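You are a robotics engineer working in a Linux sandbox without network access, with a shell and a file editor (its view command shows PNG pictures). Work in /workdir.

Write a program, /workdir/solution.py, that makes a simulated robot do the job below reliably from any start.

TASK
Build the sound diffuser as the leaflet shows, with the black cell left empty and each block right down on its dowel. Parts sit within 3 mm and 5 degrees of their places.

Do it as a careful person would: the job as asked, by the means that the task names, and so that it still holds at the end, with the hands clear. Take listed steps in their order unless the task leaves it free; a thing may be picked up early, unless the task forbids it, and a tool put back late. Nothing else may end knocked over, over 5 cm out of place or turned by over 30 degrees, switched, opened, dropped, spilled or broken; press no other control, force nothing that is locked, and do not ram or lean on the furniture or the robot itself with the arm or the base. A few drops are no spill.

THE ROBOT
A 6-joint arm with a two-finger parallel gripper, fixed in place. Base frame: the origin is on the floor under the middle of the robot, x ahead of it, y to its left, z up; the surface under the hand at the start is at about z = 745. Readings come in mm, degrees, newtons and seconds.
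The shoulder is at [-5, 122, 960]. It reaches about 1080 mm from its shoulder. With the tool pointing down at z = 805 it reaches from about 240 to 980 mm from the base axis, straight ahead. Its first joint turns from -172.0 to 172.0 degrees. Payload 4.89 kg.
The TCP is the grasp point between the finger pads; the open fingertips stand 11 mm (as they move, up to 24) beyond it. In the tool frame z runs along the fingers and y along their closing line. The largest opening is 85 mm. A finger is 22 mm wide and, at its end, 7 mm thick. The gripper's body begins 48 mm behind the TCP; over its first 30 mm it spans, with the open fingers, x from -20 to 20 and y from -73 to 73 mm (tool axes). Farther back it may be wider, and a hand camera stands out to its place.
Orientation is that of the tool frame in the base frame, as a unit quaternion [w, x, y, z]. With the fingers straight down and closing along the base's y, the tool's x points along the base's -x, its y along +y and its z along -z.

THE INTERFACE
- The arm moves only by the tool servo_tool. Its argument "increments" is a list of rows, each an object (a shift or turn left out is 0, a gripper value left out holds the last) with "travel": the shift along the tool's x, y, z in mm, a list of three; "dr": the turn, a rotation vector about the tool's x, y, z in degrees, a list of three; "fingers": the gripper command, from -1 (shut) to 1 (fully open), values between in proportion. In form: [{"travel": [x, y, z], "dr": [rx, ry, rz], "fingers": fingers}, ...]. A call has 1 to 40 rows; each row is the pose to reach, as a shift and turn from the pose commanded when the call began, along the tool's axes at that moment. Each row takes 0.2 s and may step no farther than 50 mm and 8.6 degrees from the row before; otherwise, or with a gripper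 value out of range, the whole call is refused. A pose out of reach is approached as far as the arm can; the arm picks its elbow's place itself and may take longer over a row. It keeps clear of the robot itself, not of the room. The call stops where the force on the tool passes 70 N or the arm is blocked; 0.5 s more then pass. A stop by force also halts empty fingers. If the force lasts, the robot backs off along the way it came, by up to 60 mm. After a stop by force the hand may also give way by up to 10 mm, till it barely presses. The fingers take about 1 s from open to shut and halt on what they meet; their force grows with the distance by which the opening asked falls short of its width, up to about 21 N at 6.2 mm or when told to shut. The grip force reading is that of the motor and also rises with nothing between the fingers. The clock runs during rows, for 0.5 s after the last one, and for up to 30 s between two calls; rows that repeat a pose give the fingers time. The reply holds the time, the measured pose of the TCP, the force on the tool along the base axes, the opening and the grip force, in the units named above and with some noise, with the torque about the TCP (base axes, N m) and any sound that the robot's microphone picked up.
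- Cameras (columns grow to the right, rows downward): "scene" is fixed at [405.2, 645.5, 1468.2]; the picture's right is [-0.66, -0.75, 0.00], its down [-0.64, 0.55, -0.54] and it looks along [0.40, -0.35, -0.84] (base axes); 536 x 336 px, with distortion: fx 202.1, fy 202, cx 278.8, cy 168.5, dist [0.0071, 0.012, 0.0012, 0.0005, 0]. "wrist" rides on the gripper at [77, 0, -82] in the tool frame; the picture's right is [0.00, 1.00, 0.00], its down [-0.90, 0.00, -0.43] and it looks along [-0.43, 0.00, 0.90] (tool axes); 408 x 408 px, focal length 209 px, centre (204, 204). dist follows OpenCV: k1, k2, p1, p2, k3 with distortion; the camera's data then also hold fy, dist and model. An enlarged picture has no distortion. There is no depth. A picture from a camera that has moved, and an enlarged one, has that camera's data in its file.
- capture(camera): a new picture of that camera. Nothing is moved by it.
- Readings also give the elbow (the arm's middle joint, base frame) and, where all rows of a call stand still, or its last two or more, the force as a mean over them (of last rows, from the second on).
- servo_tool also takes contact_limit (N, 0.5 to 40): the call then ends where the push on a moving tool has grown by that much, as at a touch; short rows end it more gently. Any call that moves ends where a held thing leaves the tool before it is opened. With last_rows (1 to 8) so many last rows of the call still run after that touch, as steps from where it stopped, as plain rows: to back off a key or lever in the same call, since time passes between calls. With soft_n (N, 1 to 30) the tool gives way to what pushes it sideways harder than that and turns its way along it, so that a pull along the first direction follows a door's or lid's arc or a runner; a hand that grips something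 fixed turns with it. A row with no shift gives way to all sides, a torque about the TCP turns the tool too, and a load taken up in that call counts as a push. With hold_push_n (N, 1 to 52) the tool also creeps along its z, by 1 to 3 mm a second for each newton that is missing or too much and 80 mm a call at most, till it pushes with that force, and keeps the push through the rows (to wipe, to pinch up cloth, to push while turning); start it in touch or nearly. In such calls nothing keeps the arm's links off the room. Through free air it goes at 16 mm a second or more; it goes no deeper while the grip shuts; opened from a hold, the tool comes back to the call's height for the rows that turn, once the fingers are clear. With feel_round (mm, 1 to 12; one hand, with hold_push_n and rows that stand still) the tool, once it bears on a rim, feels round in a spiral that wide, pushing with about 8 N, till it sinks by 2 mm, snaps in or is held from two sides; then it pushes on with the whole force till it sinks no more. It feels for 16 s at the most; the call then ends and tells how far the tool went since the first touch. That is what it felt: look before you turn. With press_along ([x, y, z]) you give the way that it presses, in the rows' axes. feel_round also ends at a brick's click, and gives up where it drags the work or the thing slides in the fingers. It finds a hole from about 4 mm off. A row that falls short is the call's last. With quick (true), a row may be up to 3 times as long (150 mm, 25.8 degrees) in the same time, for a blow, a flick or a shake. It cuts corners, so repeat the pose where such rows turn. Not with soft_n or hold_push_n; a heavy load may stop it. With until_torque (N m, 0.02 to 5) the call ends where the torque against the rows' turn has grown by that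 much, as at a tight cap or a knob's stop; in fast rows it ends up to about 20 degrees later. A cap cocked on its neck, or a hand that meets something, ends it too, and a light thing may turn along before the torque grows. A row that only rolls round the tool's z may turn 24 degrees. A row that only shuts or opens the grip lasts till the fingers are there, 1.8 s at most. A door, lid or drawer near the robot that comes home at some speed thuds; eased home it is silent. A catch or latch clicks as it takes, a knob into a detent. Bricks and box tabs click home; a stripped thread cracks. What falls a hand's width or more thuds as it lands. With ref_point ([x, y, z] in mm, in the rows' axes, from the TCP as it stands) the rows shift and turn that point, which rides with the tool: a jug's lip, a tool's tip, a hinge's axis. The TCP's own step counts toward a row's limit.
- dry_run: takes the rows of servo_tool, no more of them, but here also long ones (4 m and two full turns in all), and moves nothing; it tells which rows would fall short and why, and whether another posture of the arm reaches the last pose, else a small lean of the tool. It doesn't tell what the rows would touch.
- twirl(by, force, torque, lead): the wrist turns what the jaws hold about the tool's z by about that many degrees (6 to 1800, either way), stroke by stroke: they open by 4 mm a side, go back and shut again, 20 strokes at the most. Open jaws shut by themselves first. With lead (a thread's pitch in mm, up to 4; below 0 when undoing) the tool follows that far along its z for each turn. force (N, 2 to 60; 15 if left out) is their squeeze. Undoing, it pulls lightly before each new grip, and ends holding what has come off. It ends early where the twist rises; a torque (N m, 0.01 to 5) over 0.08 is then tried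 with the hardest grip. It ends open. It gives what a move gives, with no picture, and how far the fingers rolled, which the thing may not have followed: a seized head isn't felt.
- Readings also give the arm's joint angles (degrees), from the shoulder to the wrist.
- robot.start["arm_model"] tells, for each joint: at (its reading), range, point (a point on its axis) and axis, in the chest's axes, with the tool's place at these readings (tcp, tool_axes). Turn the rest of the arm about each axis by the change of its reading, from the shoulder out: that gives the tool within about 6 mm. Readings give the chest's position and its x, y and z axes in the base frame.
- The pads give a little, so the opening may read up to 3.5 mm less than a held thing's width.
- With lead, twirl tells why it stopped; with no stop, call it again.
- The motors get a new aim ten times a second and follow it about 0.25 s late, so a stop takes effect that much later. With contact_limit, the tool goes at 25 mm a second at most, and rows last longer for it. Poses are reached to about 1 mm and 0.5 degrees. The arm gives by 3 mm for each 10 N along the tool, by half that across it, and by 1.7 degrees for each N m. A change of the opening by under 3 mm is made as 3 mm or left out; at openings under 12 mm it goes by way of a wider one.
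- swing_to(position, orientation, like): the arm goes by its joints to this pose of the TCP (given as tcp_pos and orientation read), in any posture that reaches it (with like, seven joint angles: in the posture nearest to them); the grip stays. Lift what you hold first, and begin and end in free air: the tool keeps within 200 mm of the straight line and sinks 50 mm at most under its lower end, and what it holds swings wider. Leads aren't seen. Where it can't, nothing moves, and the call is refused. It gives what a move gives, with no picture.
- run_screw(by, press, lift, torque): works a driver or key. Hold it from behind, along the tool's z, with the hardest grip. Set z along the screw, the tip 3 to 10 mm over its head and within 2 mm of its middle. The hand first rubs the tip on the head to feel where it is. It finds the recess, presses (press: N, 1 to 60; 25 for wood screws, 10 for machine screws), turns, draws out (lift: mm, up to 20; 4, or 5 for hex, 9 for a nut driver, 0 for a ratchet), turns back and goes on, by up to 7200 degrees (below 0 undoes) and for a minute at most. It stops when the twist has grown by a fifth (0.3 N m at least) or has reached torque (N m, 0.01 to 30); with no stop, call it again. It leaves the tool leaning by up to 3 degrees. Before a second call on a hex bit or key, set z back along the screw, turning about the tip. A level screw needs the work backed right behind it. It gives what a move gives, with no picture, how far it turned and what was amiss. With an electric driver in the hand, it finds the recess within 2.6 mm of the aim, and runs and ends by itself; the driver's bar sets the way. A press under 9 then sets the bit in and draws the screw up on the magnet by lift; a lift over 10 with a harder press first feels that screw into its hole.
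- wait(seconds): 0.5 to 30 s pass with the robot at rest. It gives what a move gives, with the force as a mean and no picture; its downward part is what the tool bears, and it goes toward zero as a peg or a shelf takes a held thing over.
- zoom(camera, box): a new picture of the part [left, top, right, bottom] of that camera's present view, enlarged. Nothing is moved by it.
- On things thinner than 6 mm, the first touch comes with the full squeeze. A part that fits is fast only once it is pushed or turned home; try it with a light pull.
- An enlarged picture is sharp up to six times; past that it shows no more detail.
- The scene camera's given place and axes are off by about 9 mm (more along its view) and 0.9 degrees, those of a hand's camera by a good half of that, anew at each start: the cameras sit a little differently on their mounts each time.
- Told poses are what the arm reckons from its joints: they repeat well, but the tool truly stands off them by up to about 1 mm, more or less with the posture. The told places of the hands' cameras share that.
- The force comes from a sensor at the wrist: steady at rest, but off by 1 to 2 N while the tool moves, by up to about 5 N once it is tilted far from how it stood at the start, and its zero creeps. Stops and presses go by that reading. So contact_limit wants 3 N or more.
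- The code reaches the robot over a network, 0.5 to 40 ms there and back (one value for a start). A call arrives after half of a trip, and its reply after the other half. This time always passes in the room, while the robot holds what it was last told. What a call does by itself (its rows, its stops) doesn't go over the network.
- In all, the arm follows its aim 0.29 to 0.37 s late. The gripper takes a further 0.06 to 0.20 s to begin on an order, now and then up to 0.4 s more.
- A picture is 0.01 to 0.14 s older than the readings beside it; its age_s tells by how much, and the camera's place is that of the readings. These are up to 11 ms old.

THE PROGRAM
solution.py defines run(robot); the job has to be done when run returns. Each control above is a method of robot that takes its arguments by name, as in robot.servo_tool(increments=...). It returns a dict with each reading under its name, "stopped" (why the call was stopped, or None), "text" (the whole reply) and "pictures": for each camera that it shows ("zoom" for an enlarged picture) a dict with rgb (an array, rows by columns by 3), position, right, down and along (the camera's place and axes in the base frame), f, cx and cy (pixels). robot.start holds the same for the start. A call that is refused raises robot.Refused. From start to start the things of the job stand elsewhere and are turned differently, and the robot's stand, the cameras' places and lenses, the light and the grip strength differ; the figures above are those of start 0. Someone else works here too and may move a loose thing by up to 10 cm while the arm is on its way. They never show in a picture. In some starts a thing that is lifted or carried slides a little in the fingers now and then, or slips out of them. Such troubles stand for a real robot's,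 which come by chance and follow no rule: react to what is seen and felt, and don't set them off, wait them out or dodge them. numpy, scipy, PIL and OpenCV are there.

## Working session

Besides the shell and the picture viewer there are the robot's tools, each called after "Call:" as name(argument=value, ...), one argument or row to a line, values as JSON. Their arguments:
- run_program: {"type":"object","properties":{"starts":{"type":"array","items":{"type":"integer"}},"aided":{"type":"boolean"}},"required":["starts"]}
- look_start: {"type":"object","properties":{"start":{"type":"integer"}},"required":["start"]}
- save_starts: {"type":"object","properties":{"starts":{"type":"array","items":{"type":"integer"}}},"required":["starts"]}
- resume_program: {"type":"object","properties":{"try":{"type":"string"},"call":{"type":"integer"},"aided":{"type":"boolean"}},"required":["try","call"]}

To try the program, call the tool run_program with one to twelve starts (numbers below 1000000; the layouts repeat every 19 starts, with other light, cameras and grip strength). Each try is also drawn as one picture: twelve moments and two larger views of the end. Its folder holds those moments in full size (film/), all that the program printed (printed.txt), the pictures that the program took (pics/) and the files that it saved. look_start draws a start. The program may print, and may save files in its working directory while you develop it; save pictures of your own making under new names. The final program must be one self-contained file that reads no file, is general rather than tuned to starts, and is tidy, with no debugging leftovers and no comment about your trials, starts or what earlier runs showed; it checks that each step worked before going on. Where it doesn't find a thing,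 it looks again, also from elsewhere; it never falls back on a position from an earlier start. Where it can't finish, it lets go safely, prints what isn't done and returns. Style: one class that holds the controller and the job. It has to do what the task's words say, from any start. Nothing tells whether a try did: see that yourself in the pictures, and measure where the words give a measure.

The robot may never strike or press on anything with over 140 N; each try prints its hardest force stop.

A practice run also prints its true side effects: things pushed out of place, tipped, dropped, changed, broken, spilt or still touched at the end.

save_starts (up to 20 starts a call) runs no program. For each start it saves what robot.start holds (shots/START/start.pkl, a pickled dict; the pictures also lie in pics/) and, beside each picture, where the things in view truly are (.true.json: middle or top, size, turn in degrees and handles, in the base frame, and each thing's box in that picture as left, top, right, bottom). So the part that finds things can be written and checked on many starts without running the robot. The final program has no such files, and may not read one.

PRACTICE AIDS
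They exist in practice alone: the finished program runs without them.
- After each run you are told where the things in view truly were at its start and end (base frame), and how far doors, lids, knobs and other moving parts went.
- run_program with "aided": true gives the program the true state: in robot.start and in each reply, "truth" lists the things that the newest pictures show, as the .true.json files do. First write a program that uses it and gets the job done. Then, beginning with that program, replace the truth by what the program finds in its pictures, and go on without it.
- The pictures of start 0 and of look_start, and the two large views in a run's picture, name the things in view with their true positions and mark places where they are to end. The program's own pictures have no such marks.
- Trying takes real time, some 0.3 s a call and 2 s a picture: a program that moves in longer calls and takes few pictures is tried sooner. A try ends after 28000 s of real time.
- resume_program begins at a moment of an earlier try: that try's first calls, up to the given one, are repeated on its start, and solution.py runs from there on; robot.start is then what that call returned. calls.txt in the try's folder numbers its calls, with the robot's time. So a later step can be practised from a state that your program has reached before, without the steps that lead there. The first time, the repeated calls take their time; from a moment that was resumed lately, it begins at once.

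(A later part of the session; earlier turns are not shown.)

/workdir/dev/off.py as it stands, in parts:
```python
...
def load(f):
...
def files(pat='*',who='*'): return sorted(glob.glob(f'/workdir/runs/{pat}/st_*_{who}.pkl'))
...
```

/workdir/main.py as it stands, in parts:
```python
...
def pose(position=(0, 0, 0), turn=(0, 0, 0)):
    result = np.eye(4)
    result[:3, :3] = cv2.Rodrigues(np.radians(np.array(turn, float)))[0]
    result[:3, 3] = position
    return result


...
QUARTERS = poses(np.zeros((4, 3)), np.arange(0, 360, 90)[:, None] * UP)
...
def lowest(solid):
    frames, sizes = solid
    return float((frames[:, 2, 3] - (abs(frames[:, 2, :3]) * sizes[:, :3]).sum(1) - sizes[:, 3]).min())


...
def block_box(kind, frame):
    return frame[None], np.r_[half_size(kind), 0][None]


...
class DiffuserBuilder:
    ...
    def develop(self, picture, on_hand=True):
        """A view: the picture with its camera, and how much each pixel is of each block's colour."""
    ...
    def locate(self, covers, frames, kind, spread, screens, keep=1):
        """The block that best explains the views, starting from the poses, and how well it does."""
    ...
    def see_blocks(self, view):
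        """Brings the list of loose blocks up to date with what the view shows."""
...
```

```bash
cd /workdir && sed -n 960,1400p main.py
```

```text
                turn += bearing(self.board[:3, 3] - self.arm.base) - bearing(target - self.arm.base)
                if not self.visit(target, height, turn, lean):
                    continue
                reading = self.spot_map(self.look())
                if reading is None:
                    continue
                patterns.append(self.pattern_of(reading))
                card = self.leaflet_pose(reading)[0] @ pose(turn=(90 - CARD_LEAN, 0, 0))
                reading = self.spot_map(self.look(transform(card, (0, MAP_HEIGHT, 0)), 130))
                if reading is None:
                    continue
                pattern = self.pattern_of(reading)
                if pattern is not None and pattern in patterns:
                    self.pattern, self.leaflet = pattern, self.leaflet_pose(reading)[0]
                    return reading
                patterns.append(pattern)
        return None

    def measure_card(self, views):
        """Finds the card's left edge, where its white ends, best in views that don't show its rear leg."""
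        across = np.arange(CARD_LEFT - 20, CARD_LEFT + 60)
        points = transform(self.card(), [[(x, y, 0) for x in across] for y in range(20, 131, 10)])
        edges = []
        for view in views:
            seen = self.visible(view, points.reshape(-1, 3), self.loose_boxes()).reshape(points.shape[:2])
            rightward, _, facing = unit(self.camera(view)[:3, 3] - points[0, 40]) @ self.card()[:3, :3]
            if seen.all(1).sum() >= 4 and facing > 0.3:
                profile = np.median(sample(view.light, self.project(view, points[seen.all(1)])[0]), axis=0)
                rise = np.convolve(profile, np.repeat((0.2, -0.2), 5), 'valid')
                if rise.max() > 0.15:
                    edges.append((rightward < 0, across[rise.argmax()] + 4.5))
        if edges:
            self.card_left = min(edges)[1] - 1

    # ---------------------------------------------------------------- seeing blocks

    def cover(self, view, but=(), but_cell=None):
        """For every second pixel, the depth of the nearest known thing and the colours it may have."""
        size = np.array(view.light.shape) // 2
        cover = SimpleNamespace(view=view, depth=np.full(size, np.inf), colours=np.zeros((*size, 4), bool))
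        self.paint(cover, joined([view.fingers, self.leaflet_boxes(2.0)]), range(4))
        self.paint(cover, self.board_boxes(), [0])
        for cell, kind in self.placed.items():
            if cell != but_cell:
                self.paint(cover, block_box(kind, self.seat(cell, kind)), [kind])
        for block in self.loose:
            if not any(block is other for other in but):
                self.paint(cover, block_box(block.kind, block.pose), [block.kind])
        return cover

    def paint(self, cover, solid, kinds):
        view = cover.view
        camera = self.camera(view)
        to_way = np.linalg.inv(view.lens).T @ camera[:3, :3].T
        signs = np.array(list(itertools.product((-1, 1), repeat=3)))
        for frame, size in zip(*solid):
            pixels = self.project(view, transform(frame, signs * (size[:3] + 1.5)))[0]
            low, high = np.clip([pixels.min(0) / 2, pixels.max(0) / 2 + 2], 0, cover.depth.shape[::-1]).astype(int)
            part = np.s_[low[1]:high[1], low[0]:high[0]]
            rows, columns = 2 * np.mgrid[part] + 0.5
            ways = np.stack([columns, rows, np.ones_like(rows)], 2).reshape(-1, 3) @ to_way
            depth = hits(camera[:3, 3], ways, (frame[None], size[None]), 1.5).reshape(rows.shape)
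            cover.colours[part][depth < cover.depth[part] - 5] = False
            cover.colours[part][np.isfinite(depth) & (depth < cover.depth[part] + 5)] |= np.isin(range(4), kinds)
            cover.depth[part] = np.minimum(cover.depth[part], depth)

    @staticmethod
    def lines(view, blur):
        """For each of eight directions, how near each pixel is to an edge that runs that way, up to 255."""
        if not view.lines:
            image, steps, peaks = np.sqrt(view.rgb + 10), [], []
            x, y = np.meshgrid(*[np.arange(-8, 9)] * 2)
            for angle in np.arange(8) * np.pi / 8:
                along, across = x * np.cos(angle) + y * np.sin(angle), y * np.cos(angle) - x * np.sin(angle)
                kernel = across * np.exp(-along ** 2 / 18 - across ** 2 / 1.6)
                step = np.linalg.norm(cv2.filter2D(image, -1, kernel / kernel[kernel > 0].sum()), axis=2)
                short, long = (np.uint8((abs(along) < 0.6) & (abs(across) < reach)) for reach in (1.5, 4.6))
                peaks.append(step >= cv2.dilate(step, short))
                steps.append(cv2.morphologyEx(step, cv2.MORPH_TOPHAT, long))
            strongest = np.max(steps, axis=0) + 1e-6
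            grain = np.median(strongest)
            view.lines[0] = [np.uint8(255 * peak * ramp(step, 1.6 * grain + 0.03, 3.2 * grain + 0.08)
                                      * ramp(step / strongest, 0.55, 0.8)) for peak, step in zip(peaks, steps)]
        if blur not in view.lines:
            view.lines[blur] = np.array([
                cv2.convertScaleAbs(cv2.GaussianBlur(np.float32(image), (0, 0), blur), alpha=2.9 * blur)
                for image in view.lines[0]])
        return view.lines[blur]

    def rate(self, cover, frames, kind, slack):
        """How well a view bears out a block at each of the poses, give or take the slack.

        seen is the share of the block in sight. Of that, colour is the share that has the block's
        colour and edges the share of its edges that show; spill is where the colour runs on outside.
        """
        view, half = cover.view, half_size(kind)
        camera = self.camera(view)
        axes = camera[:3, :3].T @ frames[:, :3, :3]
        middle = (frames[:, :3, 3] - camera[:3, 3]) @ camera[:3, :3]
        eye = -(middle[:, None] @ axes)[:, 0]
        facing = np.maximum(abs(eye) - half, 0) / np.linalg.norm(eye, axis=1, keepdims=True)
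        corner = (axes * (np.sign(eye) * half)[:, None]).transpose(0, 2, 1)
        scale = view.lens[0, 0] / max(40.0, np.median(middle[:, 2]))
        limit = np.array(view.light.shape[::-1]) - 2

        def project(probes):
            points = (middle[:, None] + probes.reshape(-1, 3) @ corner) @ view.lens.T
            depth = np.maximum(points[..., 2], 1)
            return points[..., :2] / depth[..., None], depth

        def probe(pixels, depth):
            held = np.clip(pixels, 1, limit)
            u, v = np.rint(held[..., 0]).astype(int), np.rint(held[..., 1]).astype(int)
            shown = (held[..., 0] == pixels[..., 0]) & (held[..., 1] == pixels[..., 1])
            shown &= depth < cover.depth[v // 2, u // 2] + 6
            colour = view.colours[kind][v, u]
            fresh = colour * ~cover.colours[v // 2, u // 2, kind]
            return u, v, shown, np.maximum(colour, 0.55 * view.akin[kind][v, u]), fresh

        def shares(weights, shown, *values):
            weights = weights / (weights.sum(1, keepdims=True) + 1e-9) * shown
            seen = weights.sum(1)
            return [seen] + [(weights * value).sum(1) / (seen + 1e-9) for value in values]

        _, _, shown, colour, fresh = probe(*project(FACE_PROBES))
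        seen, colour, fresh = shares(np.repeat(facing / half, 9, axis=1), shown, colour, fresh)
        pixels, depth = project(EDGE_PROBES)
        along = np.repeat(pixels[:, 3::4] - pixels[:, ::4], 4, axis=1)
        length = np.hypot(along[..., 0], along[..., 1]) + 1e-9
        faces = np.repeat((facing > 0) @ (EDGE_PROBES[:, 0].T == 1).astype(int), 4, axis=1)
        u, v, shown, _, _ = probe(pixels, depth)
        way = np.rint(np.arctan2(along[..., 1], along[..., 0]) * 8 / np.pi).astype(int) % 8
        lines = self.lines(view, 1.5 ** round(np.log(max(1.0, slack * scale)) / np.log(1.5)))
        traced, edges = shares(length * np.array([0, 1, 0.5])[faces], shown, lines[way, v, u] / 255)
        normal = along[..., ::-1] * (1, -1) / length[..., None]
        outward = np.sign(np.einsum('npi,npi->np', normal, pixels - pixels.mean(1, keepdims=True)))
        _, _, shown, _, beyond = probe(pixels + normal * outward[..., None] * (3 + (1 + slack) * scale), depth)
        rounded, spill = shares(length * (faces == 1), shown, beyond)
        score = seen * (fresh - 2 * (1 - colour)) - rounded * spill + 2 * traced * (edges - 0.3)
        return SimpleNamespace(score=score, seen=seen, colour=colour, edges=edges, spill=spill)

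    def climb(self, covers, frames, kind, spread, keep=1):
        """The best pose near any of the given ones, by ever smaller changes of about the spread."""
        reach, shrink = max(spread[:3]), 1.0
        while True:
            slack = max(0.7, 0.6 * reach * shrink)
            batches = np.array_split(frames.reshape(-1, 4, 4), 1 + frames.size // (16 * 1500))
            scores = np.concatenate([sum(self.rate(cover, batch, kind, slack).score for cover in covers)
                                     for batch in batches])
            if frames.ndim == 4:
                scores = scores.reshape(frames.shape[:2])
                frames, scores = frames[np.arange(len(frames)), scores.argmax(1)], scores.max(1)
            frames = frames[np.argsort(-scores)[:keep]]
            if reach * shrink < 0.5:
                return frames[0]
            steps = self.dice.normal(size=(len(frames), 12 * np.count_nonzero(spread), 6)) * spread * shrink
            steps[:, 0] = 0
            changes = poses(*np.hsplit(steps.reshape(-1, 6), 2)).reshape(*steps.shape[:2], 4, 4)
            frames, keep, shrink = frames[:, None] @ changes, (keep + 1) // 2, 0.7 * shrink

    def block_outline(self, view, frame, kind, screens):
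        """A block's edges in sight: its silhouette and those between two faces."""
        half = half_size(kind) - 0.15
        eye = transform(np.linalg.inv(frame), self.camera(view)[:3, 3])
        axes, edges = np.eye(3), []
        for i, j, k in ((0, 1, 2), (1, 2, 0), (2, 0, 1)):
            for a, b in itertools.product((-1, 1), repeat=2):
                middle = a * half[i] * axes[i] + b * half[j] * axes[j]
                sight = unit(eye - middle)
                facing = (a * sight[i], b * sight[j])
                if facing[0] * facing[1] < 0 or min(facing) > 0.2:
                    edges.append(self.edge(middle, axes[k], a * axes[i] + b * axes[j],
                                           2 * half[k] - 8, int(half[k] / 2)))
        return self.in_sight(view, frame, edges, screens)

    def locate(self, covers, frames, kind, spread, screens, keep=1):
        """The block that best explains the views, starting from the poses, and how well it does."""
        frame = self.climb(covers, frames, kind, np.where(np.array(spread) > 0.5, spread, 0.0), keep)
        frame, _ = self.fit([cover.view for cover in covers], frame,
                            lambda view, at: self.block_outline(view, at, kind, screens),
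                            np.maximum(spread, 1e-3), [(reach, lambda view: view.rgb) for reach in (1.5, 1)])
        ratings = [vars(self.rate(cover, frame[None], kind, 1.0)) for cover in covers]
        seen = np.array([rating['seen'][0] for rating in ratings]) + 1e-9
        match = SimpleNamespace(**{name: float(seen @ [rating[name][0] for rating in ratings] / seen.sum())
                                   for name in ratings[0]})
        match.pose = frame
        match.good = match.colour > 0.8 and match.edges - match.spill / 2 > 0.6 and match.spill < 0.33
        return match

    def spot_standing(self, view, kind):
        """Places on the table where both the foot and the top of a block show its colour."""
        step, count = 3.0, 400
        corner = self.board[:2, 3] - step * count / 2
        radius = np.hypot(*np.meshgrid(*[np.arange(-12, 13) * step] * 2))
        disc, ring = (np.float32(mask / mask.sum()) for mask in (radius < 20, (radius > 28) & (radius < 36)))
        flats = [self.flatten(view, view.colours[kind], self.table + height, corner, step, count)
                 .astype(np.float32) for height in (0, LENGTHS[kind])]
        filled = np.minimum(*(cv2.filter2D(flat, -1, disc) for flat in flats))
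        score = filled - 0.6 * cv2.filter2D(np.minimum(*flats), -1, ring)
        rows, columns = np.nonzero((score >= cv2.dilate(score, np.ones((9, 9)))) & (score > 0.45))
        order = np.argsort(-score[rows, columns])[:20]
        points = np.c_[corner + step * np.c_[columns, rows][order],
                       np.full(len(order), self.table + LENGTHS[kind] / 2)]
        return points[abs(transform(np.linalg.inv(self.board), points)[:, :2]).max(1, initial=0) > RIM_OUTER + 12]

    def blur_of(self, view, frame):
        """The length on the table that a pixel spans at a pose."""
        way = self.camera(view)[:3, 3] - frame[:3, 3]
        return way @ way / max(way[2], 1.0) / view.lens[0, 0]

    def laid_flat(self, kind, frame):
        """The pose with a face right on the table, if it is nearly so, and which of its axes is upright."""
        upright = abs(frame[2, :3]) > np.cos(np.radians(3))
        if upright.any():
            drop = self.table + half_size(kind) @ upright - frame[2, 3]
            tilt = np.cross(frame[:3, :3] @ (upright * frame[2, :3]), UP)
            if abs(drop) < 2.5:
                return nudged(frame, np.r_[UP * drop, np.degrees(tilt)]), upright
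        return frame, None

    def seems_lying(self, cover, kind, match, screens):
        """Whether a block on its side explains the view better than the match, which has it standing."""
        if abs(match.pose[2, 2]) < 0.99 or lowest(block_box(kind, match.pose)) > self.table + 3:
            return False
        middle = pose(np.r_[match.pose[:2, 3], self.table + WIDTH / 2])
        frames = middle @ np.concatenate([YAWS, QUARTERS[1] @ YAWS]) @ pose(turn=(0, 90, 0))
        return self.locate([cover], frames, kind, (0, 4, 4, 7, 0, 0), screens, 4).score > match.score + 0.1

    def forget(self, block):
        self.loose = [other for other in self.loose if other is not block]

    def see_blocks(self, view):
        """Brings the list of loose blocks up to date with what the view shows."""
        eye = self.camera(view)[:2, 3]
        for block in sorted(self.loose, key=lambda block: np.linalg.norm(block.pose[:2, 3] - eye)):
            self.review(view, block)
        cover = self.cover(view)
        guesses = [(point, kind) for kind in range(len(LENGTHS)) for point in self.spot_standing(view, kind)]
        for point, kind in sorted(guesses, key=lambda guess: np.linalg.norm(guess[0][:2] - eye)):
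            frames, known = pose(point) @ YAWS, self.obstacles()
            first = self.rate(cover, frames, kind, 3.0)
            if self.blur_of(view, frames[0]) > MOST_BLUR or first.seen.max() < 0.5 or first.score.max() < 0.1:
                continue
            match = self.locate([cover], frames, kind, (4, 4, 0, 0, 0, 7), known, 4)
            box = block_box(kind, match.pose)
            if (match.good and match.seen > 0.6 and gap(box, known) > -7
                    and not self.seems_lying(cover, kind, match, known)):
                doubt = self.blur_of(view, match.pose) / match.seen ** 2 / match.edges ** 4
                self.loose.append(loose_block(kind, match.pose, doubt, view.told))
                self.find_hole([view], self.loose[-1])
                self.paint(cover, box, [kind])
        view.lines.clear()

    def review(self, view, block):
        """Measures a known block anew, or forgets it if the view shows that it isn't there."""
        cover = self.cover(view, [block])
        blur = self.blur_of(view, block.pose)
        if blur > MOST_BLUR or self.rate(cover, block.pose[None], block.kind, 2.0).seen[0] < 0.45:
            return
        frame, upright = self.laid_flat(block.kind, block.pose)
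        frames, spread, screens = frame[None], (0.5, 0.5, 0.5, 1, 1, 1), self.obstacles([block])
        if upright is not None:
            frames = frame @ poses(np.zeros((9, 3)), np.arange(-40, 41, 10)[:, None] * upright)
            spread = np.r_[4 * ~upright, 7 * upright]
        match = self.locate([cover], frames, block.kind, spread, screens, 4)
        if match.seen > 0.6 and blur < 2.5 and self.seems_lying(cover, block.kind, match, screens):
            self.forget(block)
        elif match.colour * match.edges > 0.45 and match.spill < 0.4 and match.seen > 0.3:
            doubt = blur / match.seen ** 2 / match.edges ** 4
            if doubt < 1.3 * block.doubt or np.linalg.norm((match.pose - block.pose)[:3, 3]) > 3 + doubt:
                block.pose, block.doubt, block.seen_from = match.pose, doubt, view.told
                self.find_hole([view], block)
        elif match.seen > 0.6 and (match.colour < 0.5 or blur / match.seen ** 4 < block.doubt):
            self.forget(block)

    def find_hole(self, views, block):
        """Turns a block's pose end for end if its hole is at the other end. Tells whether the views tell."""
        x, y = np.meshgrid(*[np.arange(-16.0, 17)] * 2)
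        radius = np.hypot(x, y)
        screens, votes = self.obstacles([block]), 0.0
        for view, end in itertools.product(views, (-1, 1)):
            face = transform(block.pose, np.stack([x, y, np.full_like(x, end * LENGTHS[block.kind] / 2)], 2))
            way = self.camera(view)[:3, 3] - face[16, 16]
            sharpness = end * way @ block.pose[:3, 2] * view.lens[0, 0] / (way @ way)
            if sharpness < 0.3 or not self.visible(view, face[6::10, 6::10].reshape(-1, 3), screens).all():
                continue
            light = sample(view.light, self.project(view, face)[0])
            spots = (cv2.GaussianBlur(light, (0, 0), 1.2) - cv2.GaussianBlur(light, (0, 0), 3.0)) ** 2
            middle, ring = np.sqrt([spots[radius < 5.5].mean(), spots[abs(radius - 10.5) < 1.5].mean()])
            if middle > 0.02 + 1.8 * ring:
                votes += 2 * end * sharpness
            elif sharpness > 0.6 and middle < 0.04:
                votes -= end * sharpness
        if votes > 0:
            block.pose = block.pose @ pose(turn=(180, 0, 0))
        return votes != 0

    def inspect_end(self, block):
        """Looks as squarely as it can at an end of a fallen block, to tell which end has the hole."""
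        screens, options = self.obstacles([block]), []
        for end, aside, lean, height in itertools.product((-1, 1), (0, -40, 40), (35, 18, 0), (140, 200)):
            normal = end * block.pose[:3, 2]
            face = block.pose[:3, 3] + normal * LENGTHS[block.kind] / 2
            goal = self.vantage(face, height, bearing(-normal) + aside - bearing(face - self.arm.base), lean)
            if goal is None:
                continue
            eye = (goal @ self.mount)[:3, 3]
            facing, afar = unit(eye - face) @ normal, np.linalg.norm((eye - self.board[:3, 3])[:2])
            if facing > 0.3 and afar < 480 and hits(eye, (face - eye)[None], screens, 10.0)[0] > 1:
                options.append((facing - afar / 1500, face, goal))
        for _, face, goal in sorted(options, key=lambda option: -option[0])[:12]:
            if self.travel(goal, WIDE) and self.find_hole([self.look(face, 80)], block):
                return

    def likely_places(self, covers, kind, around):
        """Points in the air where every view shows a kind's colour, and how likely a block is at each."""
        level = np.arange(-240, 241, 8.0)
        points = np.stack(np.meshgrid(around[0] + level, around[1] + level,
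                                      self.table + np.arange(18, 135, 9.0)), 3).reshape(-1, 3)
        least, lump, count = np.ones(len(points)), np.zeros(len(points)), np.zeros(len(points))
        for cover in covers:
            view = cover.view
            pixels, depth = self.project(view, points)
            colour = cv2.resize(np.float32(view.colours[kind]), cover.depth.shape[::-1], interpolation=cv2.INTER_AREA)
            fresh = colour * ~cover.colours[..., kind]
            scale = view.lens[0, 0] / np.median(depth) / 2
            inner, outer = ((int(size * scale) | 1,) * 2 for size in (16, 130))
            held = np.clip(pixels // 2, 0, np.array(colour.shape[::-1]) - 1)
            u, v = held.astype(int).T
            shown = (held == pixels // 2).all(1) & (depth < cover.depth[v, u] + 15)
            least = np.where(shown, np.minimum(least, cv2.blur(colour, inner)[v, u]), least)
            lump += shown * (cv2.blur(fresh, inner) - 1.5 * cv2.blur(fresh, outer))[v, u]
            count += shown
        keep = (count >= 2) & (least > 0.6)
        points, weights = points[keep], np.maximum(lump / len(covers), 0)[keep] ** 3
        weights += 0.01 * (abs(transform(np.linalg.inv(self.board), points)[:, :2]).max(1, initial=0) < RIM_OUTER)
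        for frame, size in zip(*joined([self.solid_boxes(), self.loose_boxes()])):
            weights[(abs(transform(np.linalg.inv(frame), points)) < size[:3] + 11).all(1)] = 0
        return points, weights

    def find_fallen(self, views, kind, around):
        """Looks in the views for an unknown block of a kind, however it lies. Returns its pose, or None."""
        covers = [self.cover(view) for view in views]
        points, weights = self.likely_places(covers, kind, around)
        known, solid = self.obstacles(), joined([self.solid_boxes(), self.loose_boxes()])
        level = poses(np.zeros((3, 3)), 90 * np.eye(3))
        count, best = 4000, None
        for attempt in range(9 if weights.sum() > 0.05 else 0):
            frames = poses(np.zeros((3 * count, 3)), self.dice.uniform(0, 180, (3 * count, 1)) * UP)
            frames[:count] = frames[:count] @ level[self.dice.integers(3, size=count)]
            frames[count:, :3, :3] = Rotation.from_quat(self.dice.normal(size=(2 * count, 4))).as_matrix()
            frames[:, :3, 3] = (self.dice.choice(points, len(frames), p=weights / weights.sum())
                                + self.dice.uniform(-4, 4, (len(frames), 3)))
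            if best is not None:
                frames[:3] = best.pose @ level
            match = self.locate(covers, frames, kind, (5, 5, 5, 10, 10, 10), known, 64)
            box = block_box(kind, match.pose)
            support = min(gap(box, solid), lowest(box) - self.table)
            if match.good and match.seen > 0.3 and match.edges > 0.68 and -5 < support < 19:
                best = match if best is None or match.score > best.score else best
            else:
                weights[np.linalg.norm(points - match.pose[:3, 3], axis=1) < 25] *= 0.4
            if best is not None and attempt >= 2:
                return best.pose
        return None

    def missing(self):
        """The kinds of the blocks that the map calls for and that are neither set nor known."""
        wanted = Counter(self.pattern.values()) - Counter(self.placed.values())
        return sorted((wanted - Counter(block.kind for block in self.loose)).elements())

    def beside_board(self, x, y):
        """A point on the table, so far to the board's right and toward the leaflet."""
        return self.board[:3, 3] + self.leaflet[:3, :3] @ (x, y, 0)

    def survey(self):
        """Looks over the table round the board until no block is missing."""
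        places = [(-230, 0, 340, 0), (0, -120, 340, 0), (230, 0, 340, 0), (330, -170, 330, 0),
                  (-330, -170, 330, 0), (-200, 100, 350, 50), (200, 100, 350, -50), (0, -260, 330, 0),
                  (-450, 30, 370, 0), (450, 30, 370, 0), (0, 60, 300, 90)]
        views = []
        for x, y, height, turn in places:
            if (len(views) < 3 or self.missing()) and self.visit(self.beside_board(x, y), height, turn):
                views.append(self.look())
                self.see_blocks(views[-1])
                self.note_spots(views[-1])
        self.measure_card(views)
        for view in views:
            if self.missing():
                self.see_blocks(view)

    def note_spots(self, view):
        """Notes places near the board where the view shows bare table."""
        patch = np.array([(x, y, 0) for x in range(-45, 46, 15) for y in range(-45, 46, 15)])
        screens = self.obstacles()
        for x, y in itertools.product(range(-360, 361, 40), repeat=2):
            spot = transform(self.board, (x, y, 0))
            if any(np.linalg.norm(spot - known) < 20 for known in self.spots):
                continue
            pixels = self.project(view, spot + patch)[0]
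            if (sample(view.neutral, pixels).min() > 0.5 and np.ptp(sample(view.light, pixels)) < 0.45
                    and self.visible(view, spot + patch, screens).all()):
                self.spots.append(spot)

    # ---------------------------------------------------------------- when something has changed

    def look_round(self, point, height):
        """Looks at a place from several sides and takes note of all that is there."""
        point = np.r_[point[:2], self.table + 20]
        views = self.views_of(point, 240, [(-110, -15, height), (-20, 25, height - 30),
                                           (20, -10, height), (110, -15, height)])
        near_board = np.linalg.norm(point - self.board[:3, 3]) < 260
        if len(views) < 2 or (near_board and not self.check_board(views, 3.0) and not self.regain_board()):
            return
        for view in views:
            self.see_blocks(view)
        self.find_missing(views, point)
        if near_board and not self.missing():
            for cell in list(self.placed):
                self.check_set(views, cell)
        for view in views:
            self.note_spots(view)

    def find_missing(self, views, point):
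        """Finds what it can of the missing blocks. One that is right down in an open cell counts as set."""
        for kind in self.missing():
            frame = self.find_fallen(views, kind, point)
            if frame is None:
                continue
            block = loose_block(kind, frame, 0.5)
            self.loose.append(block)
            if not self.find_hole(views, block):
                self.inspect_end(block)
            for cell in self.open_cells(kind):
                if is_at(block.pose, self.seat(cell, kind)):
                    self.forget(block)
                    self.placed[cell] = kind

    def check_set(self, views, cell):
        """No longer counts a block as set if it has spun on its dowel or is gone."""
        kind = self.placed[cell]
```

```bash
cd /workdir && sed -n 1400,1902p main.py
```

```text
        kind = self.placed[cell]
        seat = self.seat(cell, kind)
        spun = block_box(kind, seat @ pose(turn=(0, 0, 12)))
        free = gap(spun, joined([self.placed_boxes(cell), self.rim_boxes()])) >= 0
        frames, spin = (seat @ YAWS, 7) if free else (seat[None], 0.5)
        match = self.locate([self.cover(view, but_cell=cell) for view in views], frames, kind,
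                            (1, 1, 0.5, 0, 0, spin), self.solid_boxes(cell), 4)
        if free and match.good and not is_at(match.pose, seat):
            del self.placed[cell]
            self.loose.append(loose_block(kind, match.pose, 0.5))
        elif match.seen > 0.35 and match.colour * match.edges < 0.35:
            del self.placed[cell]
            self.amiss = seat[:3, 3]

    def search(self):
        """Looks where something went amiss, and farther afield while a block is missing."""
        near, self.amiss = self.amiss, None
        self.back_off()
        self.look_round(near, 240)
        places = [self.beside_board(x, y) for x in (-380, -190, 0, 190, 380) for y in (-210, 0)]
        for place in [near] + sorted(places, key=lambda place: np.linalg.norm(place - near)):
            if self.missing():
                self.look_round(place, 320)

    # ---------------------------------------------------------------- planning grips

    def room_beside(self, cell, kind, placed):
        """How deep the fingers can reach beside a block in the cell, for each of the two closing lines."""
        depths = []
        for way in ((1, 0), (0, 1)):
            tops = []
            for side in (-1, 1):
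                other = (cell[0] + side * way[0], cell[1] + side * way[1])
                tops.append(PLATE_TOP + LENGTHS[placed[other]] if other in placed else RIM_TOP)
            depths.append(PLATE_TOP + LENGTHS[kind] - max(tops))
        return depths

    def open_cells(self, kind):
        return [cell for cell, wanted in self.pattern.items() if wanted == kind and cell not in self.placed]

    def next_cell(self):
        """An open cell of the earliest step, chosen so that the step's other cells keep room for the fingers."""
        def merit(order):
            placed, best, free = dict(self.placed), [], 0
            for cell in order:
                depths = self.room_beside(cell, kind, placed)
                best.append(min(max(depths), 35))
                free += min(depths) > 10
                placed[cell] = kind
            return min(best), sum(best), free

        for kind in range(len(LENGTHS)):
            if self.open_cells(kind):
                return max(itertools.islice(itertools.permutations(self.open_cells(kind)), 5040), key=merit)[0]
        return None

    def entry_height(self, cell):
        """How far above its seat a block clears the dowel and the blocks round the cell."""
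        near = [LENGTHS[kind] for other, kind in self.placed.items()
                if abs(np.subtract(other, cell)).max() <= 1]
        return max(near + [DOWEL_TOP - PLATE_TOP])

    def set_downs(self, load, target, above, least_room):
        """The target in those of its quarter turns in which the hand can set the load there, the best first."""
        obstacles, options = self.obstacles(), []
        now = self.posture(self.aim, 0)
        for frame in target @ QUARTERS:
            tool = frame @ np.linalg.inv(load.grip)
            path = [shifted(tool, UP * rise) for rise in (0, above / 2, above)]
            room = min(self.clearance(path, load.width + RELEASE, obstacles),
                       self.clearance(path[:1], load.width, obstacles))
            if room >= least_room:
                spin = abs(self.posture(tool).heading - now.heading) if now else 0
                options.append((spin - 40 * min(room, 6), frame))
        return [frame for _, frame in sorted(options, key=lambda option: option[0])]

    def seatings(self, load, cell, least_room=1.8):
        return self.set_downs(load, self.seat(cell, load.kind), self.entry_height(cell) + HOVER, least_room)

    def parkings(self, load, lying, most_spots=None):
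        """Poses on free spots of the table in which the load can be left, standing or lying."""
        scored = []
        for spot in self.spots:
            apart = np.array([np.linalg.norm(spot[:2] - block.pose[:2, 3]) for block in self.loose])
            near = apart.min(initial=125)
            edge = abs(transform(np.linalg.inv(self.board), spot)[:2]).max() - RIM_OUTER
            card = transform(np.linalg.inv(self.leaflet), spot)[1]
            reach = np.linalg.norm((spot - self.arm.base)[:2])
            if near > 80 and edge > 55 and card < -90 and 420 < reach < 900:
                afar = max(0, np.linalg.norm(spot - self.board[:3, 3]) - 280)
                way = np.linalg.norm((spot - self.tool[:3, 3])[:2])
                intrusion = np.max([block.berth for block in self.loose] - apart, initial=0)
                scored.append((way + 4 * afar + 6 * intrusion - 8 * near - 4 * min(edge, 110), spot))
        rest = pose(UP * WIDTH / 2, (0, -90, 0)) if lying else pose(UP * LENGTHS[load.kind] / 2)
        for _, spot in sorted(scored, key=lambda item: item[0])[:most_spots]:
            for turn in (0, 70, -70, 180) if lying else (0, 45):
                target = pose(spot, (0, 0, bearing(spot - self.arm.base) + turn)) @ rest
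                yield from self.set_downs(load, target, 70, 3.0)[:1]

    def suits(self, load, purpose):
        """Whether a grip will do for a purpose: a cell to fill, or to leave the block standing or lying."""
        if purpose in (STAND, LIE):
            return next(self.parkings(load, purpose == LIE, 16), None) is not None
        return bool(self.seatings(load, purpose))

    def has_failed(self, tool):
        return any(np.linalg.norm((tool - failed)[:3, 3]) < 15 and np.linalg.norm(difference(tool, failed)) < 15
                   for failed in self.failures)

    def plan_grasp(self, blocks, purpose, without=(), holds=grips):
        """The best way to take one of the blocks with one of the holds that suits the purpose."""
        now, options = self.posture(self.aim, 0), []
        most_lean = MOST_TILT if purpose in (STAND, LIE) else 30
        for block in blocks:
            obstacles = self.obstacles([block, *without])
            for load, frame in itertools.product(holds(block.kind), block.pose @ QUARTERS):
                tool = frame @ load.tool
                later = abs(abs(load.lean) - 90 * (purpose == LIE))
                joints = self.posture(tool) if later <= most_lean else None
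                if joints is None or self.has_failed(tool):
                    continue
                tilt = np.degrees(np.arccos(min(1.0, -tool[2, 2])))
                cost = 1.5 * np.hypot(tilt, later) - 0.6 * load.hold + 3.5 * max(0, 22 - load.hold)
                cost += 0.2 * np.linalg.norm((tool - frame)[:2, 3]) + max(0, abs(joints.roll) - 120) / 10
                cost += abs(joints.heading - now.heading) / 25 if now else 0
                options.append(SimpleNamespace(block=block, load=load, tool=tool, purpose=purpose,
                                               holds=holds, obstacles=obstacles, cost=cost))
        best, suited = None, {}
        for grasp in sorted(options, key=lambda option: option.cost):
            if best and best.cost <= grasp.cost:
                break
            if suited.get(id(grasp.load), True) and self.plan_approach(grasp):
                if id(grasp.load) not in suited:
                    suited[id(grasp.load)] = self.suits(grasp.load, purpose)
                if suited[id(grasp.load)] and (best is None or grasp.cost < best.cost):
                    best = grasp
        return best

    def plan_approach(self, grasp):
        """Adds the way in, the opening and the way up to a grasp. Tells whether there is room for them."""
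        tool, width, obstacles = grasp.tool, grasp.load.width, grasp.obstacles
        if self.clearance([tool], width, obstacles) < 1.5:
            return False
        box = block_box(grasp.block.kind, grasp.block.pose)
        back = next(by for by in range(40, 200, 5)
                    if gap(finger_boxes(tool @ pose((0, 0, -by)), 0), box, 30) > 24)
        path = [tool @ pose((0, 0, -back * share)) for share in np.linspace(0, 1, 5)]
        for play, wanted in ((20, 4), (13, 4), (7, 1.5)):
            opening = min(OPEN, width + play)
            room = self.clearance(path, opening, obstacles)
            if room >= wanted:
                grasp.opening, grasp.above, grasp.lift = opening, path[-1], self.plan_lift(grasp)
                grasp.cost += 0.6 * (20 - play) + 3 * max(0, 6 - room)
                return grasp.lift is not None
        return False

    def plan_lift(self, grasp):
        """Poses that take a gripped block up clear of the others, straight or toward the robot."""
        tool, load, obstacles = grasp.tool, grasp.load, grasp.obstacles
        rise = max(20, self.table + CEILING - lowest(block_box(load.kind, tool @ load.grip)))
        first = shifted(tool, UP * 8)
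        touching = min(1.0, self.clearance([tool], load.width, obstacles, load)) - 0.3
        for top in (self.within_reach(shifted(tool, UP * rise)), first @ pose((0, 0, -rise / max(0.5, -tool[2, 2])))):
            if top is not None:
                path = [first] + self.leg(first, top, 25, False)
                if (self.clearance(path, load.width, obstacles, None, 12.0) > 1.0
                        and self.clearance(path, load.width, obstacles, load, 12.0) > touching):
                    return first, top
        return None

    def plan_parking(self, blocks, without=(), holds=grips):
        return self.plan_grasp(blocks, STAND, without, holds) or self.plan_grasp(blocks, LIE, without, holds)

    def plan_clearing(self, block, plan):
        """A way to take away a neighbour that stands in the way of a plan for the block."""
        def distance(other):
            return np.linalg.norm((other.pose - block.pose)[:2, 3])

        near = sorted((other for other in self.loose if other is not block and distance(other) < BERTH), key=distance)
        if not near or not plan([block], near):
            return None
        for other in near[::-1]:
            fewer = [kept for kept in near if kept is not other]
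            if fewer and plan([block], fewer):
                near = fewer
        block.berth = BERTH + 30
        return first_of(self.plan_parking([other]) for other in near)

    def pinches(self, block, obstacles):
        """Tool poses, each with an opening, that get the fingers round a block or its near edge, the best first."""
        box, middle = block_box(block.kind, block.pose), block.pose[:3, 3]
        square = bearing(block.pose[:3, abs(block.pose[2, :3]).argmin()])
        ways = itertools.product(range(-40, 41, 10), (0, 8, 14, 20), (14, 7, 0), (0, 15, 30, 40, 50))
        ways = sorted(ways, key=lambda way: np.abs(way) @ (1, 1.5, -1, 0.3))
        for (askew, short, below, lean), quarter in itertools.product(ways, range(0, 360, 90)):
            pad = pose(np.r_[middle[:2], 2 * middle[2] - lowest(box) - below], (0, 0, square + quarter + askew))
            tool = pad @ tool_pose((-short, 0, 0), 0, lean) @ pose((0, 0, 10 - fingertip(WIDTH)))
            if (pad[:3, 0] @ unit(middle - self.arm.base) < -0.1 or self.has_failed(tool)
                    or hold_on(block.kind, np.linalg.inv(block.pose) @ tool) < 5
                    or self.clearance([tool], WIDTH, obstacles) < 1.5):
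                continue
            path = [tool @ pose((0, 0, -back)) for back in range(0, 61, 15)]
            for opening in (47.0, 53.0, WIDE, 72.0, OPEN):
                if gap(joined(finger_boxes(frame, opening) for frame in path), box) > 3:
                    if self.clearance(path, opening, obstacles) > 2:
                        yield SimpleNamespace(purpose=DRAG, block=block, tool=tool, above=path[-1], opening=opening)
                    break

    def drag_way(self, block, without):
        """A pinch, with the way along which it draws a block over the table to where it has a proper grip."""
        box, obstacles = block_box(block.kind, block.pose), self.obstacles([block, *without])
        pinches = list(itertools.islice(self.pinches(block, obstacles), 40))
        table = cv2.convexHull(np.float32([point[:2] for point in self.spots + [block.pose[:3, 3]]]))
        touching, shares = min(3.0, gap(box, obstacles)) - 0.5, np.linspace(0.1, 1, 7)
        inward = bearing(self.arm.base - block.pose[:3, 3])
        for length, turn in itertools.product((60, 110, 170), sorted(range(-180, 180, 15), key=abs)):
            way = transform(pose(turn=(0, 0, inward + turn)), (length, 0, 0))
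            moved = loose_block(block.kind, shifted(block.pose, way))
            swept = joined(block_box(block.kind, shifted(block.pose, way * share)) for share in shares)
            if cv2.pointPolygonTest(table, moved.pose[:2, 3].tolist(), False) < 0 or gap(swept, obstacles) < touching:
                continue
            drag = first_of(pinch for pinch in pinches if self.clearance(
                [shifted(pinch.tool, way * share) for share in shares], pinch.opening, obstacles) > 2)
            if drag and self.plan_parking([moved], [block, *without]):
                drag.way = way
                return drag
        return None

    def plan_drag(self, blocks, without=()):
        return first_of(self.drag_way(block, without) for block in blocks
                        if lowest(block_box(block.kind, block.pose)) < self.table + 10)

    def plan_move(self, blocks):
        """A way to lift, drag or else nip one of the blocks to a free spot, or to make room for that."""
        return first_of(plan(blocks) or first_of(self.plan_clearing(block, plan) for block in blocks)
                        for plan in (self.plan_parking, self.plan_drag,
                                     functools.partial(self.plan_parking, holds=nips)))

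    def plan_step(self, cell):
        """The next step toward filling the cell: first what lies on the board or too near, then its block."""
        kind = self.pattern[cell]
        over_board = boxes(self.board, (-RIM_INNER, RIM_INNER, -RIM_INNER, RIM_INNER, 0, 300))
        blocks = [block for block in self.loose if gap(block_box(block.kind, block.pose), over_board) < 3]
        if blocks:
            return self.plan_move(blocks)
        if not any(self.suits(load, cell) for load in grips(kind) if load.lean == 0):
            seat = self.seat(cell, kind)
            blocks = [block for block in self.loose if np.linalg.norm((block.pose - seat)[:2, 3]) < 120]
        wanted = [block for block in self.loose if block.kind == kind]
        return self.plan_grasp(wanted, cell) or self.plan_move(blocks or wanted)

    # ---------------------------------------------------------------- handling a block

    def approach(self, grasp):
        """Goes to the block, looking at it on the way and from close by. Returns the grasp as it is now."""
        block, close = grasp.block, None
        middle = block.pose[:3, 3]
        if self.visit(middle, 170, self.posture(grasp.tool).heading - bearing(middle - self.arm.base)):
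            view = self.look()
            self.see_blocks(view)
            self.note_spots(view)
        for _ in range(4):
            blocks = [other for other in self.loose if other is block]
            grasp = (self.plan_drag(blocks) if grasp.purpose == DRAG
                     else self.plan_grasp(blocks, grasp.purpose, holds=grasp.holds))
            if grasp is None:
                break
            if close and np.linalg.norm(difference(grasp.above, self.aim) * (1, 1, 0.3, 1, 1, 1)) < 12:
                return grasp
            if grasp.opening < self.opening - 3:
                self.set_fingers(grasp.opening)
            if self.travel(grasp.above):
                block.doubt, close = np.inf, self.look()
                self.see_blocks(close)
            if close is None or block.seen_from is not close.told:
                self.failures.append(grasp.tool)
                self.forget(block)
        if self.missing():
            self.amiss = middle
        return None

    def close_on(self, grasp):
        """Goes in to the block and shuts the fingers. Tells whether the way in was free."""
        if abs(self.opening - grasp.opening) > 3:
            self.set_fingers(grasp.opening)
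        path = self.leg(self.aim, grasp.above, 5, False) + self.leg(grasp.above, grasp.tool, 5, False)
        free = self.servo(path, touch=6.0)
        if free:
            self.set_fingers(0)
        return free

    def abandon(self, grasp):
        """Opens the fingers round a block that wasn't lifted; it has to be looked for anew."""
        self.set_fingers(grasp.opening)
        self.failures.append(grasp.tool)
        self.forget(grasp.block)
        self.amiss = self.tool[:3, 3]

    def pick(self, grasp):
        """Takes the block and lifts it. Tells whether it is held."""
        if not (self.close_on(grasp) and self.gripping(grasp.load)):
            self.abandon(grasp)
            self.line(grasp.above)
            return False
        self.forget(grasp.block)
        self.held = self.gripped(grasp)
        self.servo(self.leg(self.aim, grasp.lift[0], 5, False) + self.leg(*grasp.lift, 26))
        return self.still_held()

    def drag(self, pinch):
        """Pinches a block and draws it along the table, as far as it goes easily."""
        if self.close_on(pinch) and self.opening > 20:
            self.line(shifted(self.aim, pinch.way + 2 * UP), 5, touch=10.0)
        self.abandon(pinch)

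    def gripping(self, load):
        return abs(self.opening - load.width) < 4

    def gripped(self, grasp):
        """The load as it sits in the hand: the pads have squared it up and centred it."""
        expected = grasp.load.grip
        error = difference(np.linalg.inv(self.tool) @ grasp.tool @ expected, expected)
        return SimpleNamespace(kind=grasp.load.kind, width=grasp.load.width, origin=grasp.tool @ expected,
                               grip=nudged(expected, error * (1, 0, 1, 0, 1, 0)))

    def still_held(self):
        if self.held and not self.gripping(self.held):
            self.held, self.amiss = None, self.tool[:3, 3]
        return self.held is not None

    def check_grip(self, least_change=0.0):
        """Looks at how the block sits in the fingers now. Tells whether that has changed."""
        load = self.held
        view = self.look((self.tool @ load.grip + self.tool)[:3, 3] / 2, 66)
        view.fingers = joined([])
        slides = np.array([(x, 0, z, 0, turn, 0) for x in range(-8, 9) for z in range(-3, 23)
                           for turn in np.arange(-12, 13, 1.5)])
        same, slid = (self.locate([self.cover(view)], view.tool @ poses(*np.hsplit(moves, 2)) @ load.grip, load.kind,
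                                  (1.5, 0.3, 1.5, 0.2, 1.5, 0.2), joined([]), 8)
                      for moves in (np.zeros((1, 6)), slides))
        match = slid if slid.edges > same.edges + 0.1 and slid.score > same.score else same
        grip = np.linalg.inv(view.tool) @ match.pose
        changed = match.edges > 0.4 and np.linalg.norm(difference(grip, load.grip)) > least_change
        if changed:
            load.grip = grip
        return changed

    def hold_over(self, target, rise):
        """Carries the held block to a pose above the target. Tells whether it is there."""
        arrived = self.travel(shifted(target, UP * rise) @ np.linalg.inv(self.held.grip))
        if not (self.still_held() and arrived):
            return False
        self.check_grip()
        return True

    def lower(self, target, clear, asides):
        """Lowers the held block until it rests on the target, trying it a little aside where it catches."""
        load = self.held

        def height():
            return (self.tool @ load.grip - target)[2, 3]

        start = clear
        for _ in range(len(asides) + 2):
            top, bottom = (shifted(target, (*asides[0], rise)) @ np.linalg.inv(load.grip) for rise in (start, -4))
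            touched = not self.servo(self.leg(self.aim, top, 5, False)
                                     + self.leg(top, bottom, max(2.5, start / 28), False), touch=5.0)
            if not self.still_held():
                return False
            slid = not (touched and height() < 2) and self.check_grip(2.0)
            if touched and height() < 2:
                return True
            start, asides = (clear, asides) if slid else (height() + 3, asides[1:])
            if not len(asides):
                break
            self.line(shifted(self.aim, UP * (start - height())))
        self.line(shifted(self.aim, UP * max(10, clear + HOVER - height())))
        return False

    def let_go(self):
        width, self.held = self.held.width, None
        self.set_fingers(width + RELEASE)
        self.rise_by(70)

    def back_off(self):
        """Raises the hand above all blocks."""
        rise = self.table + CEILING + 10 - lowest(hand_boxes(self.aim, self.opening))
        if rise > 0:
            self.rise_by(rise)

    def insert(self, cell):
        """Sets the held block down on the cell's dowel, and checks that it sits there."""
        load, entry = self.held, self.entry_height(cell)
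        seatings = self.seatings(load, cell, 0.6)
        if not seatings or not self.hold_over(seatings[0], entry + HOVER):
            return
        on_board = np.linalg.inv(self.board) @ seatings[0]
        if not self.check_board([self.look()], 0.5):
            self.amiss = self.board[:3, 3]
            return
        seat = self.board @ on_board
        if self.clearance([seat @ np.linalg.inv(load.grip)], WIDTH, self.obstacles(), None, 10.0) < 0:
            return
        if self.lower(seat, entry + 6, 0.8 * np.array(ASIDES)):
            self.let_go()
            if self.is_seated(cell):
                self.placed[cell] = load.kind
                return
        self.amiss = seat[:3, 3]

    def is_seated(self, cell):
        kind = self.pattern[cell]
        seat = self.seat(cell, kind)
        match = self.locate([self.cover(self.look())], seat[None], kind, (1, 1, 1, 0, 0, 2), self.obstacles())
        return match.colour > 0.7 and match.edges > 0.4 and is_at(match.pose, seat)

    def park(self, purpose):
        """Leaves the held block on a free spot of the table, or failing that where it was taken."""
        load = self.held
        targets = [] if purpose == LIE else list(itertools.islice(self.parkings(load, False), 0, 6, 2))
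        if not targets:
            lying = list(itertools.islice(self.parkings(load, True), 16))
            handy = (target for target in lying if self.plan_grasp([loose_block(load.kind, target)], STAND))
            targets = list(itertools.islice(handy, 2)) + lying[:2]
        for target in targets + [load.origin]:
            if self.held and self.hold_over(target, HOVER + 5) and self.lower(target, 10, [(0, 0)]):
                self.loose.append(loose_block(load.kind, target))
                self.let_go()

    def move_block(self, grasp):
        """Takes a block to its cell, or to a free spot if that is the purpose or it doesn't go in."""
        grasp = self.approach(grasp)
        if grasp and grasp.purpose == DRAG:
            self.drag(grasp)
        elif grasp and self.pick(grasp):
            if grasp.purpose in CELLS:
                self.insert(grasp.purpose)
            if self.held:
                self.park(grasp.purpose)
            self.put_down()

    def put_down(self):
        """Lowers whatever is still in the hand until it rests, and lets go; it has to be looked for anew."""
        if self.still_held():
            self.line(shifted(self.aim, UP * (self.table - self.aim[2, 3])), 5, touch=5.0)
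            self.let_go()
            self.amiss = self.tool[:3, 3]

    # ---------------------------------------------------------------- the job

    def prepare(self):
        """Finds the board, the map and the blocks. Returns what went wrong, or None."""
        if not self.find_board():
            return 'the board was not found'
        reading = self.find_leaflet()
        if reading is None:
            return "the leaflet's map could not be read"
        if not self.calibrate():
            return 'the board could not be measured'
        self.leaflet, miss = self.leaflet_pose(reading)
        if miss > 5:
            return 'the leaflet could not be measured'
        self.survey()
        return None

    def build(self):
        """Does the job. Returns what isn't done, or None."""
        fault = self.prepare()
        if fault:
            return fault
        setbacks = most_placed = 0
        while setbacks < 12:
            if self.amiss is not None:
                self.search()
            cell = self.next_cell()
            if cell is None:
                self.look_round(self.board[:3, 3], 280)
                if self.next_cell() is None:
                    return None
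            elif (plan := self.plan_step(cell)) is None:
                self.amiss, self.failures = self.seat(cell, 0)[:3, 3], []
                setbacks += 3
            else:
                self.move_block(plan)
            setbacks = 0 if len(self.placed) > most_placed else setbacks + 1
            most_placed = max(most_placed, len(self.placed))
        unset = [f'{len(self.open_cells(kind))} {name}' for kind, name in enumerate(NAMES) if self.open_cells(kind)]
        return 'blocks still to be set: ' + ', '.join(unset)

    def work(self):
        """Builds the diffuser, or stops safely, and says which."""
        try:
            undone = self.build()
        except (self.robot.Refused, ValueError, cv2.error) as error:
            undone = f'stopped with {len(self.placed)} blocks set ({error})'
        print(f'Not done: {undone}.' if undone else 'The diffuser is built.')
        if undone:
            self.put_down()
            self.back_off()


def run(robot):
    DiffuserBuilder(robot).work()
```

```bash
cd /workdir/dev && cat lie2.py; cat chk2.py; cat mk.sh; ls ../runs | tail -20
```

```text
"""lie2.py: does seems_lying ever reject a block that truly stands?"""
from off import *
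from multiprocessing import Pool
def one(f):
    b,pic,truth,d=load(f)
    if b.leaflet is None or not truth: return []
    out=[]; orig=b.seems_lying
    def sl(cover,kind,match,screens):
        r=orig(cover,kind,match,screens)
        t=min(truth,key=lambda t:np.linalg.norm((t.pose-match.pose)[:2,3]))
        if t.kind==kind and np.linalg.norm((t.pose-match.pose)[:2,3])<15 and abs(match.pose[2,2])>.99: out.append((kind,'stands' if t.tilt<3 or t.tilt>177 else 'lies',bool(r),f))
        return r
    b.seems_lying=sl; b.see_blocks(b.develop(pic)); return out
if __name__=='__main__':
    fs=[f for w in ('approach','survey','look_round') for f in files('0*',w)]
    fs=[f for i,f in enumerate(fs) if i%6==0 or '028_start114' in f]; print(len(fs))
    R=sum(Pool(2).map(one,fs,8),[]); print(sorted(Counter(r[:3] for r in R).items()))
    for r in R:
        if (r[1]=='stands')==r[2]: print(r)
"""End poses typed in from the tool's reply: name; board x y yaw; then 15 x 'x y z yaw' in the reply's order."""
import sys,numpy as np
sys.argv=sys.argv[:1]; from chk import check
K='short short medium short long short long medium medium longest medium longest long long longest'.split()
for l in sys.stdin:
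    p=[x.split() for x in l.split(';')]
    if len(p)<3: continue
    b=[float(x) for x in p[1]]; assert len(p)==17,(p[0],len(p))
    check(p[0][0],[('diffuser',[b[0],b[1],759],b[2])]+[(k,[float(x) for x in q[:3]],float(q[3])) for k,q in zip(K,p[2:])])
#!/bin/bash
# mk.sh [forced drop probability] [most drops] [seed]
cd /workdir; (cat main.py; sed "s/FORCE_P/${1:-0}/; s/FORCE_N/${2:-3}/; s/FORCE_SEED/${3:-0}/g" dev/wrap.py) > solution.py; python3 -m py_compile solution.py
026_start900017
027_start420420
028_start111
028_start114
028_start315006
028_start8
029_start108
029_start114
029_start17
029_start5
035_start5003
035_start5013
035_start5030
035_start5038
035_start5059
035_start5074
035_start5076
035_start5089
035_start5091
035_start5099
```

```bash
cd /workdir/dev && cat > lie3.py <<'EOF'
"""lie3.py: data on standing versus lying matches"""
from off import *
import main as M
from multiprocessing import Pool
import pickle
def one(f):
    b,pic,truth,d=load(f)
    if b.leaflet is None or not truth: return []
    out=[]
    def sl(cover,kind,match,screens):
        if abs(match.pose[2, 2]) < 0.99 or M.lowest(M.block_box(kind, match.pose)) > b.table + 3: return False
        middle = M.pose(np.r_[match.pose[:2, 3], b.table + M.WIDTH / 2])
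        frames = middle @ np.concatenate([M.YAWS, M.QUARTERS[1] @ M.YAWS]) @ M.pose(turn=(0, 90, 0))
        m=b.locate([cover], frames, kind, (0, 4, 4, 7, 0, 0), screens, 4)
        t=min(truth,key=lambda t:np.linalg.norm((t.pose-match.pose)[:2,3]))
        if t.kind==kind and np.linalg.norm((t.pose-match.pose)[:2,3])<15:
            out.append((kind,'stands' if t.tilt<3 or t.tilt>177 else 'lies',round(m.score-match.score,2),bool(m.good),round(m.edges,2),round(m.seen,2),bool(match.good),round(match.edges,2),round(match.seen,2),f))
        return m.score>match.score+0.1
    b.seems_lying=sl; b.see_blocks(b.develop(pic)); return out
if __name__=='__main__':
    fs=[f for w in ('approach','survey','look_round') for f in files('0*',w)]
    fs=[f for i,f in enumerate(fs) if '028_start114' in f or '029_' in f or any('035_start%d'%s in f for s in (5003,5099,5076))]; print(len(fs))
    R=sum(Pool(2).map(one,fs,8),[]); pickle.dump(R,open('lie3.pkl','wb'))
    print(sorted(Counter((r[0],r[1],r[2]>0.1) for r in R).items()))
    for r in R:
        if r[1]=='lies' or r[2]>0.05: print(r)
EOF
time OMP_NUM_THREADS=1 python3 lie3.py 2>&1 | tail -60
```

```text
546
[((0, 'lies', True), 13), ((0, 'stands', False), 357), ((0, 'stands', True), 5), ((1, 'lies', True), 2), ((1, 'stands', False), 331), ((2, 'stands', False), 374), ((2, 'stands', True), 1), ((3, 'stands', False), 286), ((3, 'stands', True), 1)]
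(0, 'stands', 0.1, True, 0.72, 1.0, True, 0.73, 0.97, '/workdir/runs/028_start114/st_106_approach.pkl')
(0, 'lies', 0.56, True, 0.86, 0.77, True, 0.62, 0.86, '/workdir/runs/028_start114/st_120_approach.pkl')
(0, 'lies', 0.6, True, 0.95, 0.66, True, 0.64, 0.77, '/workdir/runs/028_start114/st_123_approach.pkl')
(0, 'lies', 0.68, True, 0.88, 1.0, False, 0.54, 1.0, '/workdir/runs/028_start114/st_215_approach.pkl')
(0, 'lies', 1.01, True, 0.95, 1.0, False, 0.47, 1.0, '/workdir/runs/028_start114/st_217_approach.pkl')
(0, 'stands', 0.07, True, 0.62, 0.67, True, 0.64, 0.71, '/workdir/runs/029_start5/st_033_approach.pkl')
(3, 'stands', 0.11, False, 0.39, 0.79, True, 0.7, 0.63, '/workdir/runs/035_start5003/st_128_approach.pkl')
(0, 'stands', 0.11, True, 0.74, 1.0, True, 0.75, 1.0, '/workdir/runs/035_start5076/st_065_approach.pkl')
(0, 'stands', 0.07, True, 0.72, 1.0, True, 0.75, 1.0, '/workdir/runs/035_start5076/st_065_approach.pkl')
(2, 'stands', 0.13, True, 0.76, 0.73, True, 0.93, 0.66, '/workdir/runs/035_start5099/st_135_approach.pkl')
(0, 'stands', 0.21, True, 0.83, 1.0, True, 0.72, 1.0, '/workdir/runs/020_start129/st_029_survey.pkl')
(0, 'stands', 0.21, True, 0.83, 1.0, True, 0.72, 1.0, '/workdir/runs/020_start129/st_029_survey.pkl')
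(0, 'stands', 0.11, True, 0.86, 1.0, True, 0.77, 1.0, '/workdir/runs/035_start5003/st_025_survey.pkl')
(0, 'stands', 0.11, True, 0.86, 1.0, True, 0.77, 1.0, '/workdir/runs/035_start5003/st_025_survey.pkl')
(0, 'lies', 0.46, True, 0.77, 0.93, True, 0.71, 0.96, '/workdir/runs/028_start114/st_057_look_round.pkl')
(0, 'lies', 0.52, True, 0.89, 0.76, True, 0.69, 0.85, '/workdir/runs/028_start114/st_082_look_round.pkl')
(0, 'lies', 0.18, True, 0.98, 0.66, True, 0.88, 0.79, '/workdir/runs/028_start114/st_086_look_round.pkl')
(0, 'lies', 0.34, True, 0.95, 0.76, True, 0.87, 0.85, '/workdir/runs/028_start114/st_088_look_round.pkl')
(0, 'lies', 0.52, True, 0.99, 1.0, True, 0.73, 1.0, '/workdir/runs/028_start114/st_207_look_round.pkl')
(0, 'lies', 0.45, True, 0.87, 1.0, True, 0.65, 1.0, '/workdir/runs/028_start114/st_211_look_round.pkl')
(0, 'lies', 0.19, True, 0.82, 1.0, True, 0.72, 1.0, '/workdir/runs/029_start114/st_058_look_round.pkl')
(1, 'lies', 0.47, True, 0.97, 0.8, True, 0.68, 0.76, '/workdir/runs/029_start5/st_199_look_round.pkl')
(0, 'lies', 0.46, True, 0.78, 1.0, True, 0.65, 1.0, '/workdir/runs/035_start5076/st_043_look_round.pkl')
(0, 'lies', 0.28, True, 0.9, 1.0, True, 0.72, 1.0, '/workdir/runs/035_start5076/st_047_look_round.pkl')
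(1, 'lies', 0.79, True, 1.0, 1.0, True, 0.73, 1.0, '/workdir/runs/035_start5076/st_216_look_round.pkl')
real	2m14.900s
user	4m25.274s
sys	0m0.740s
```

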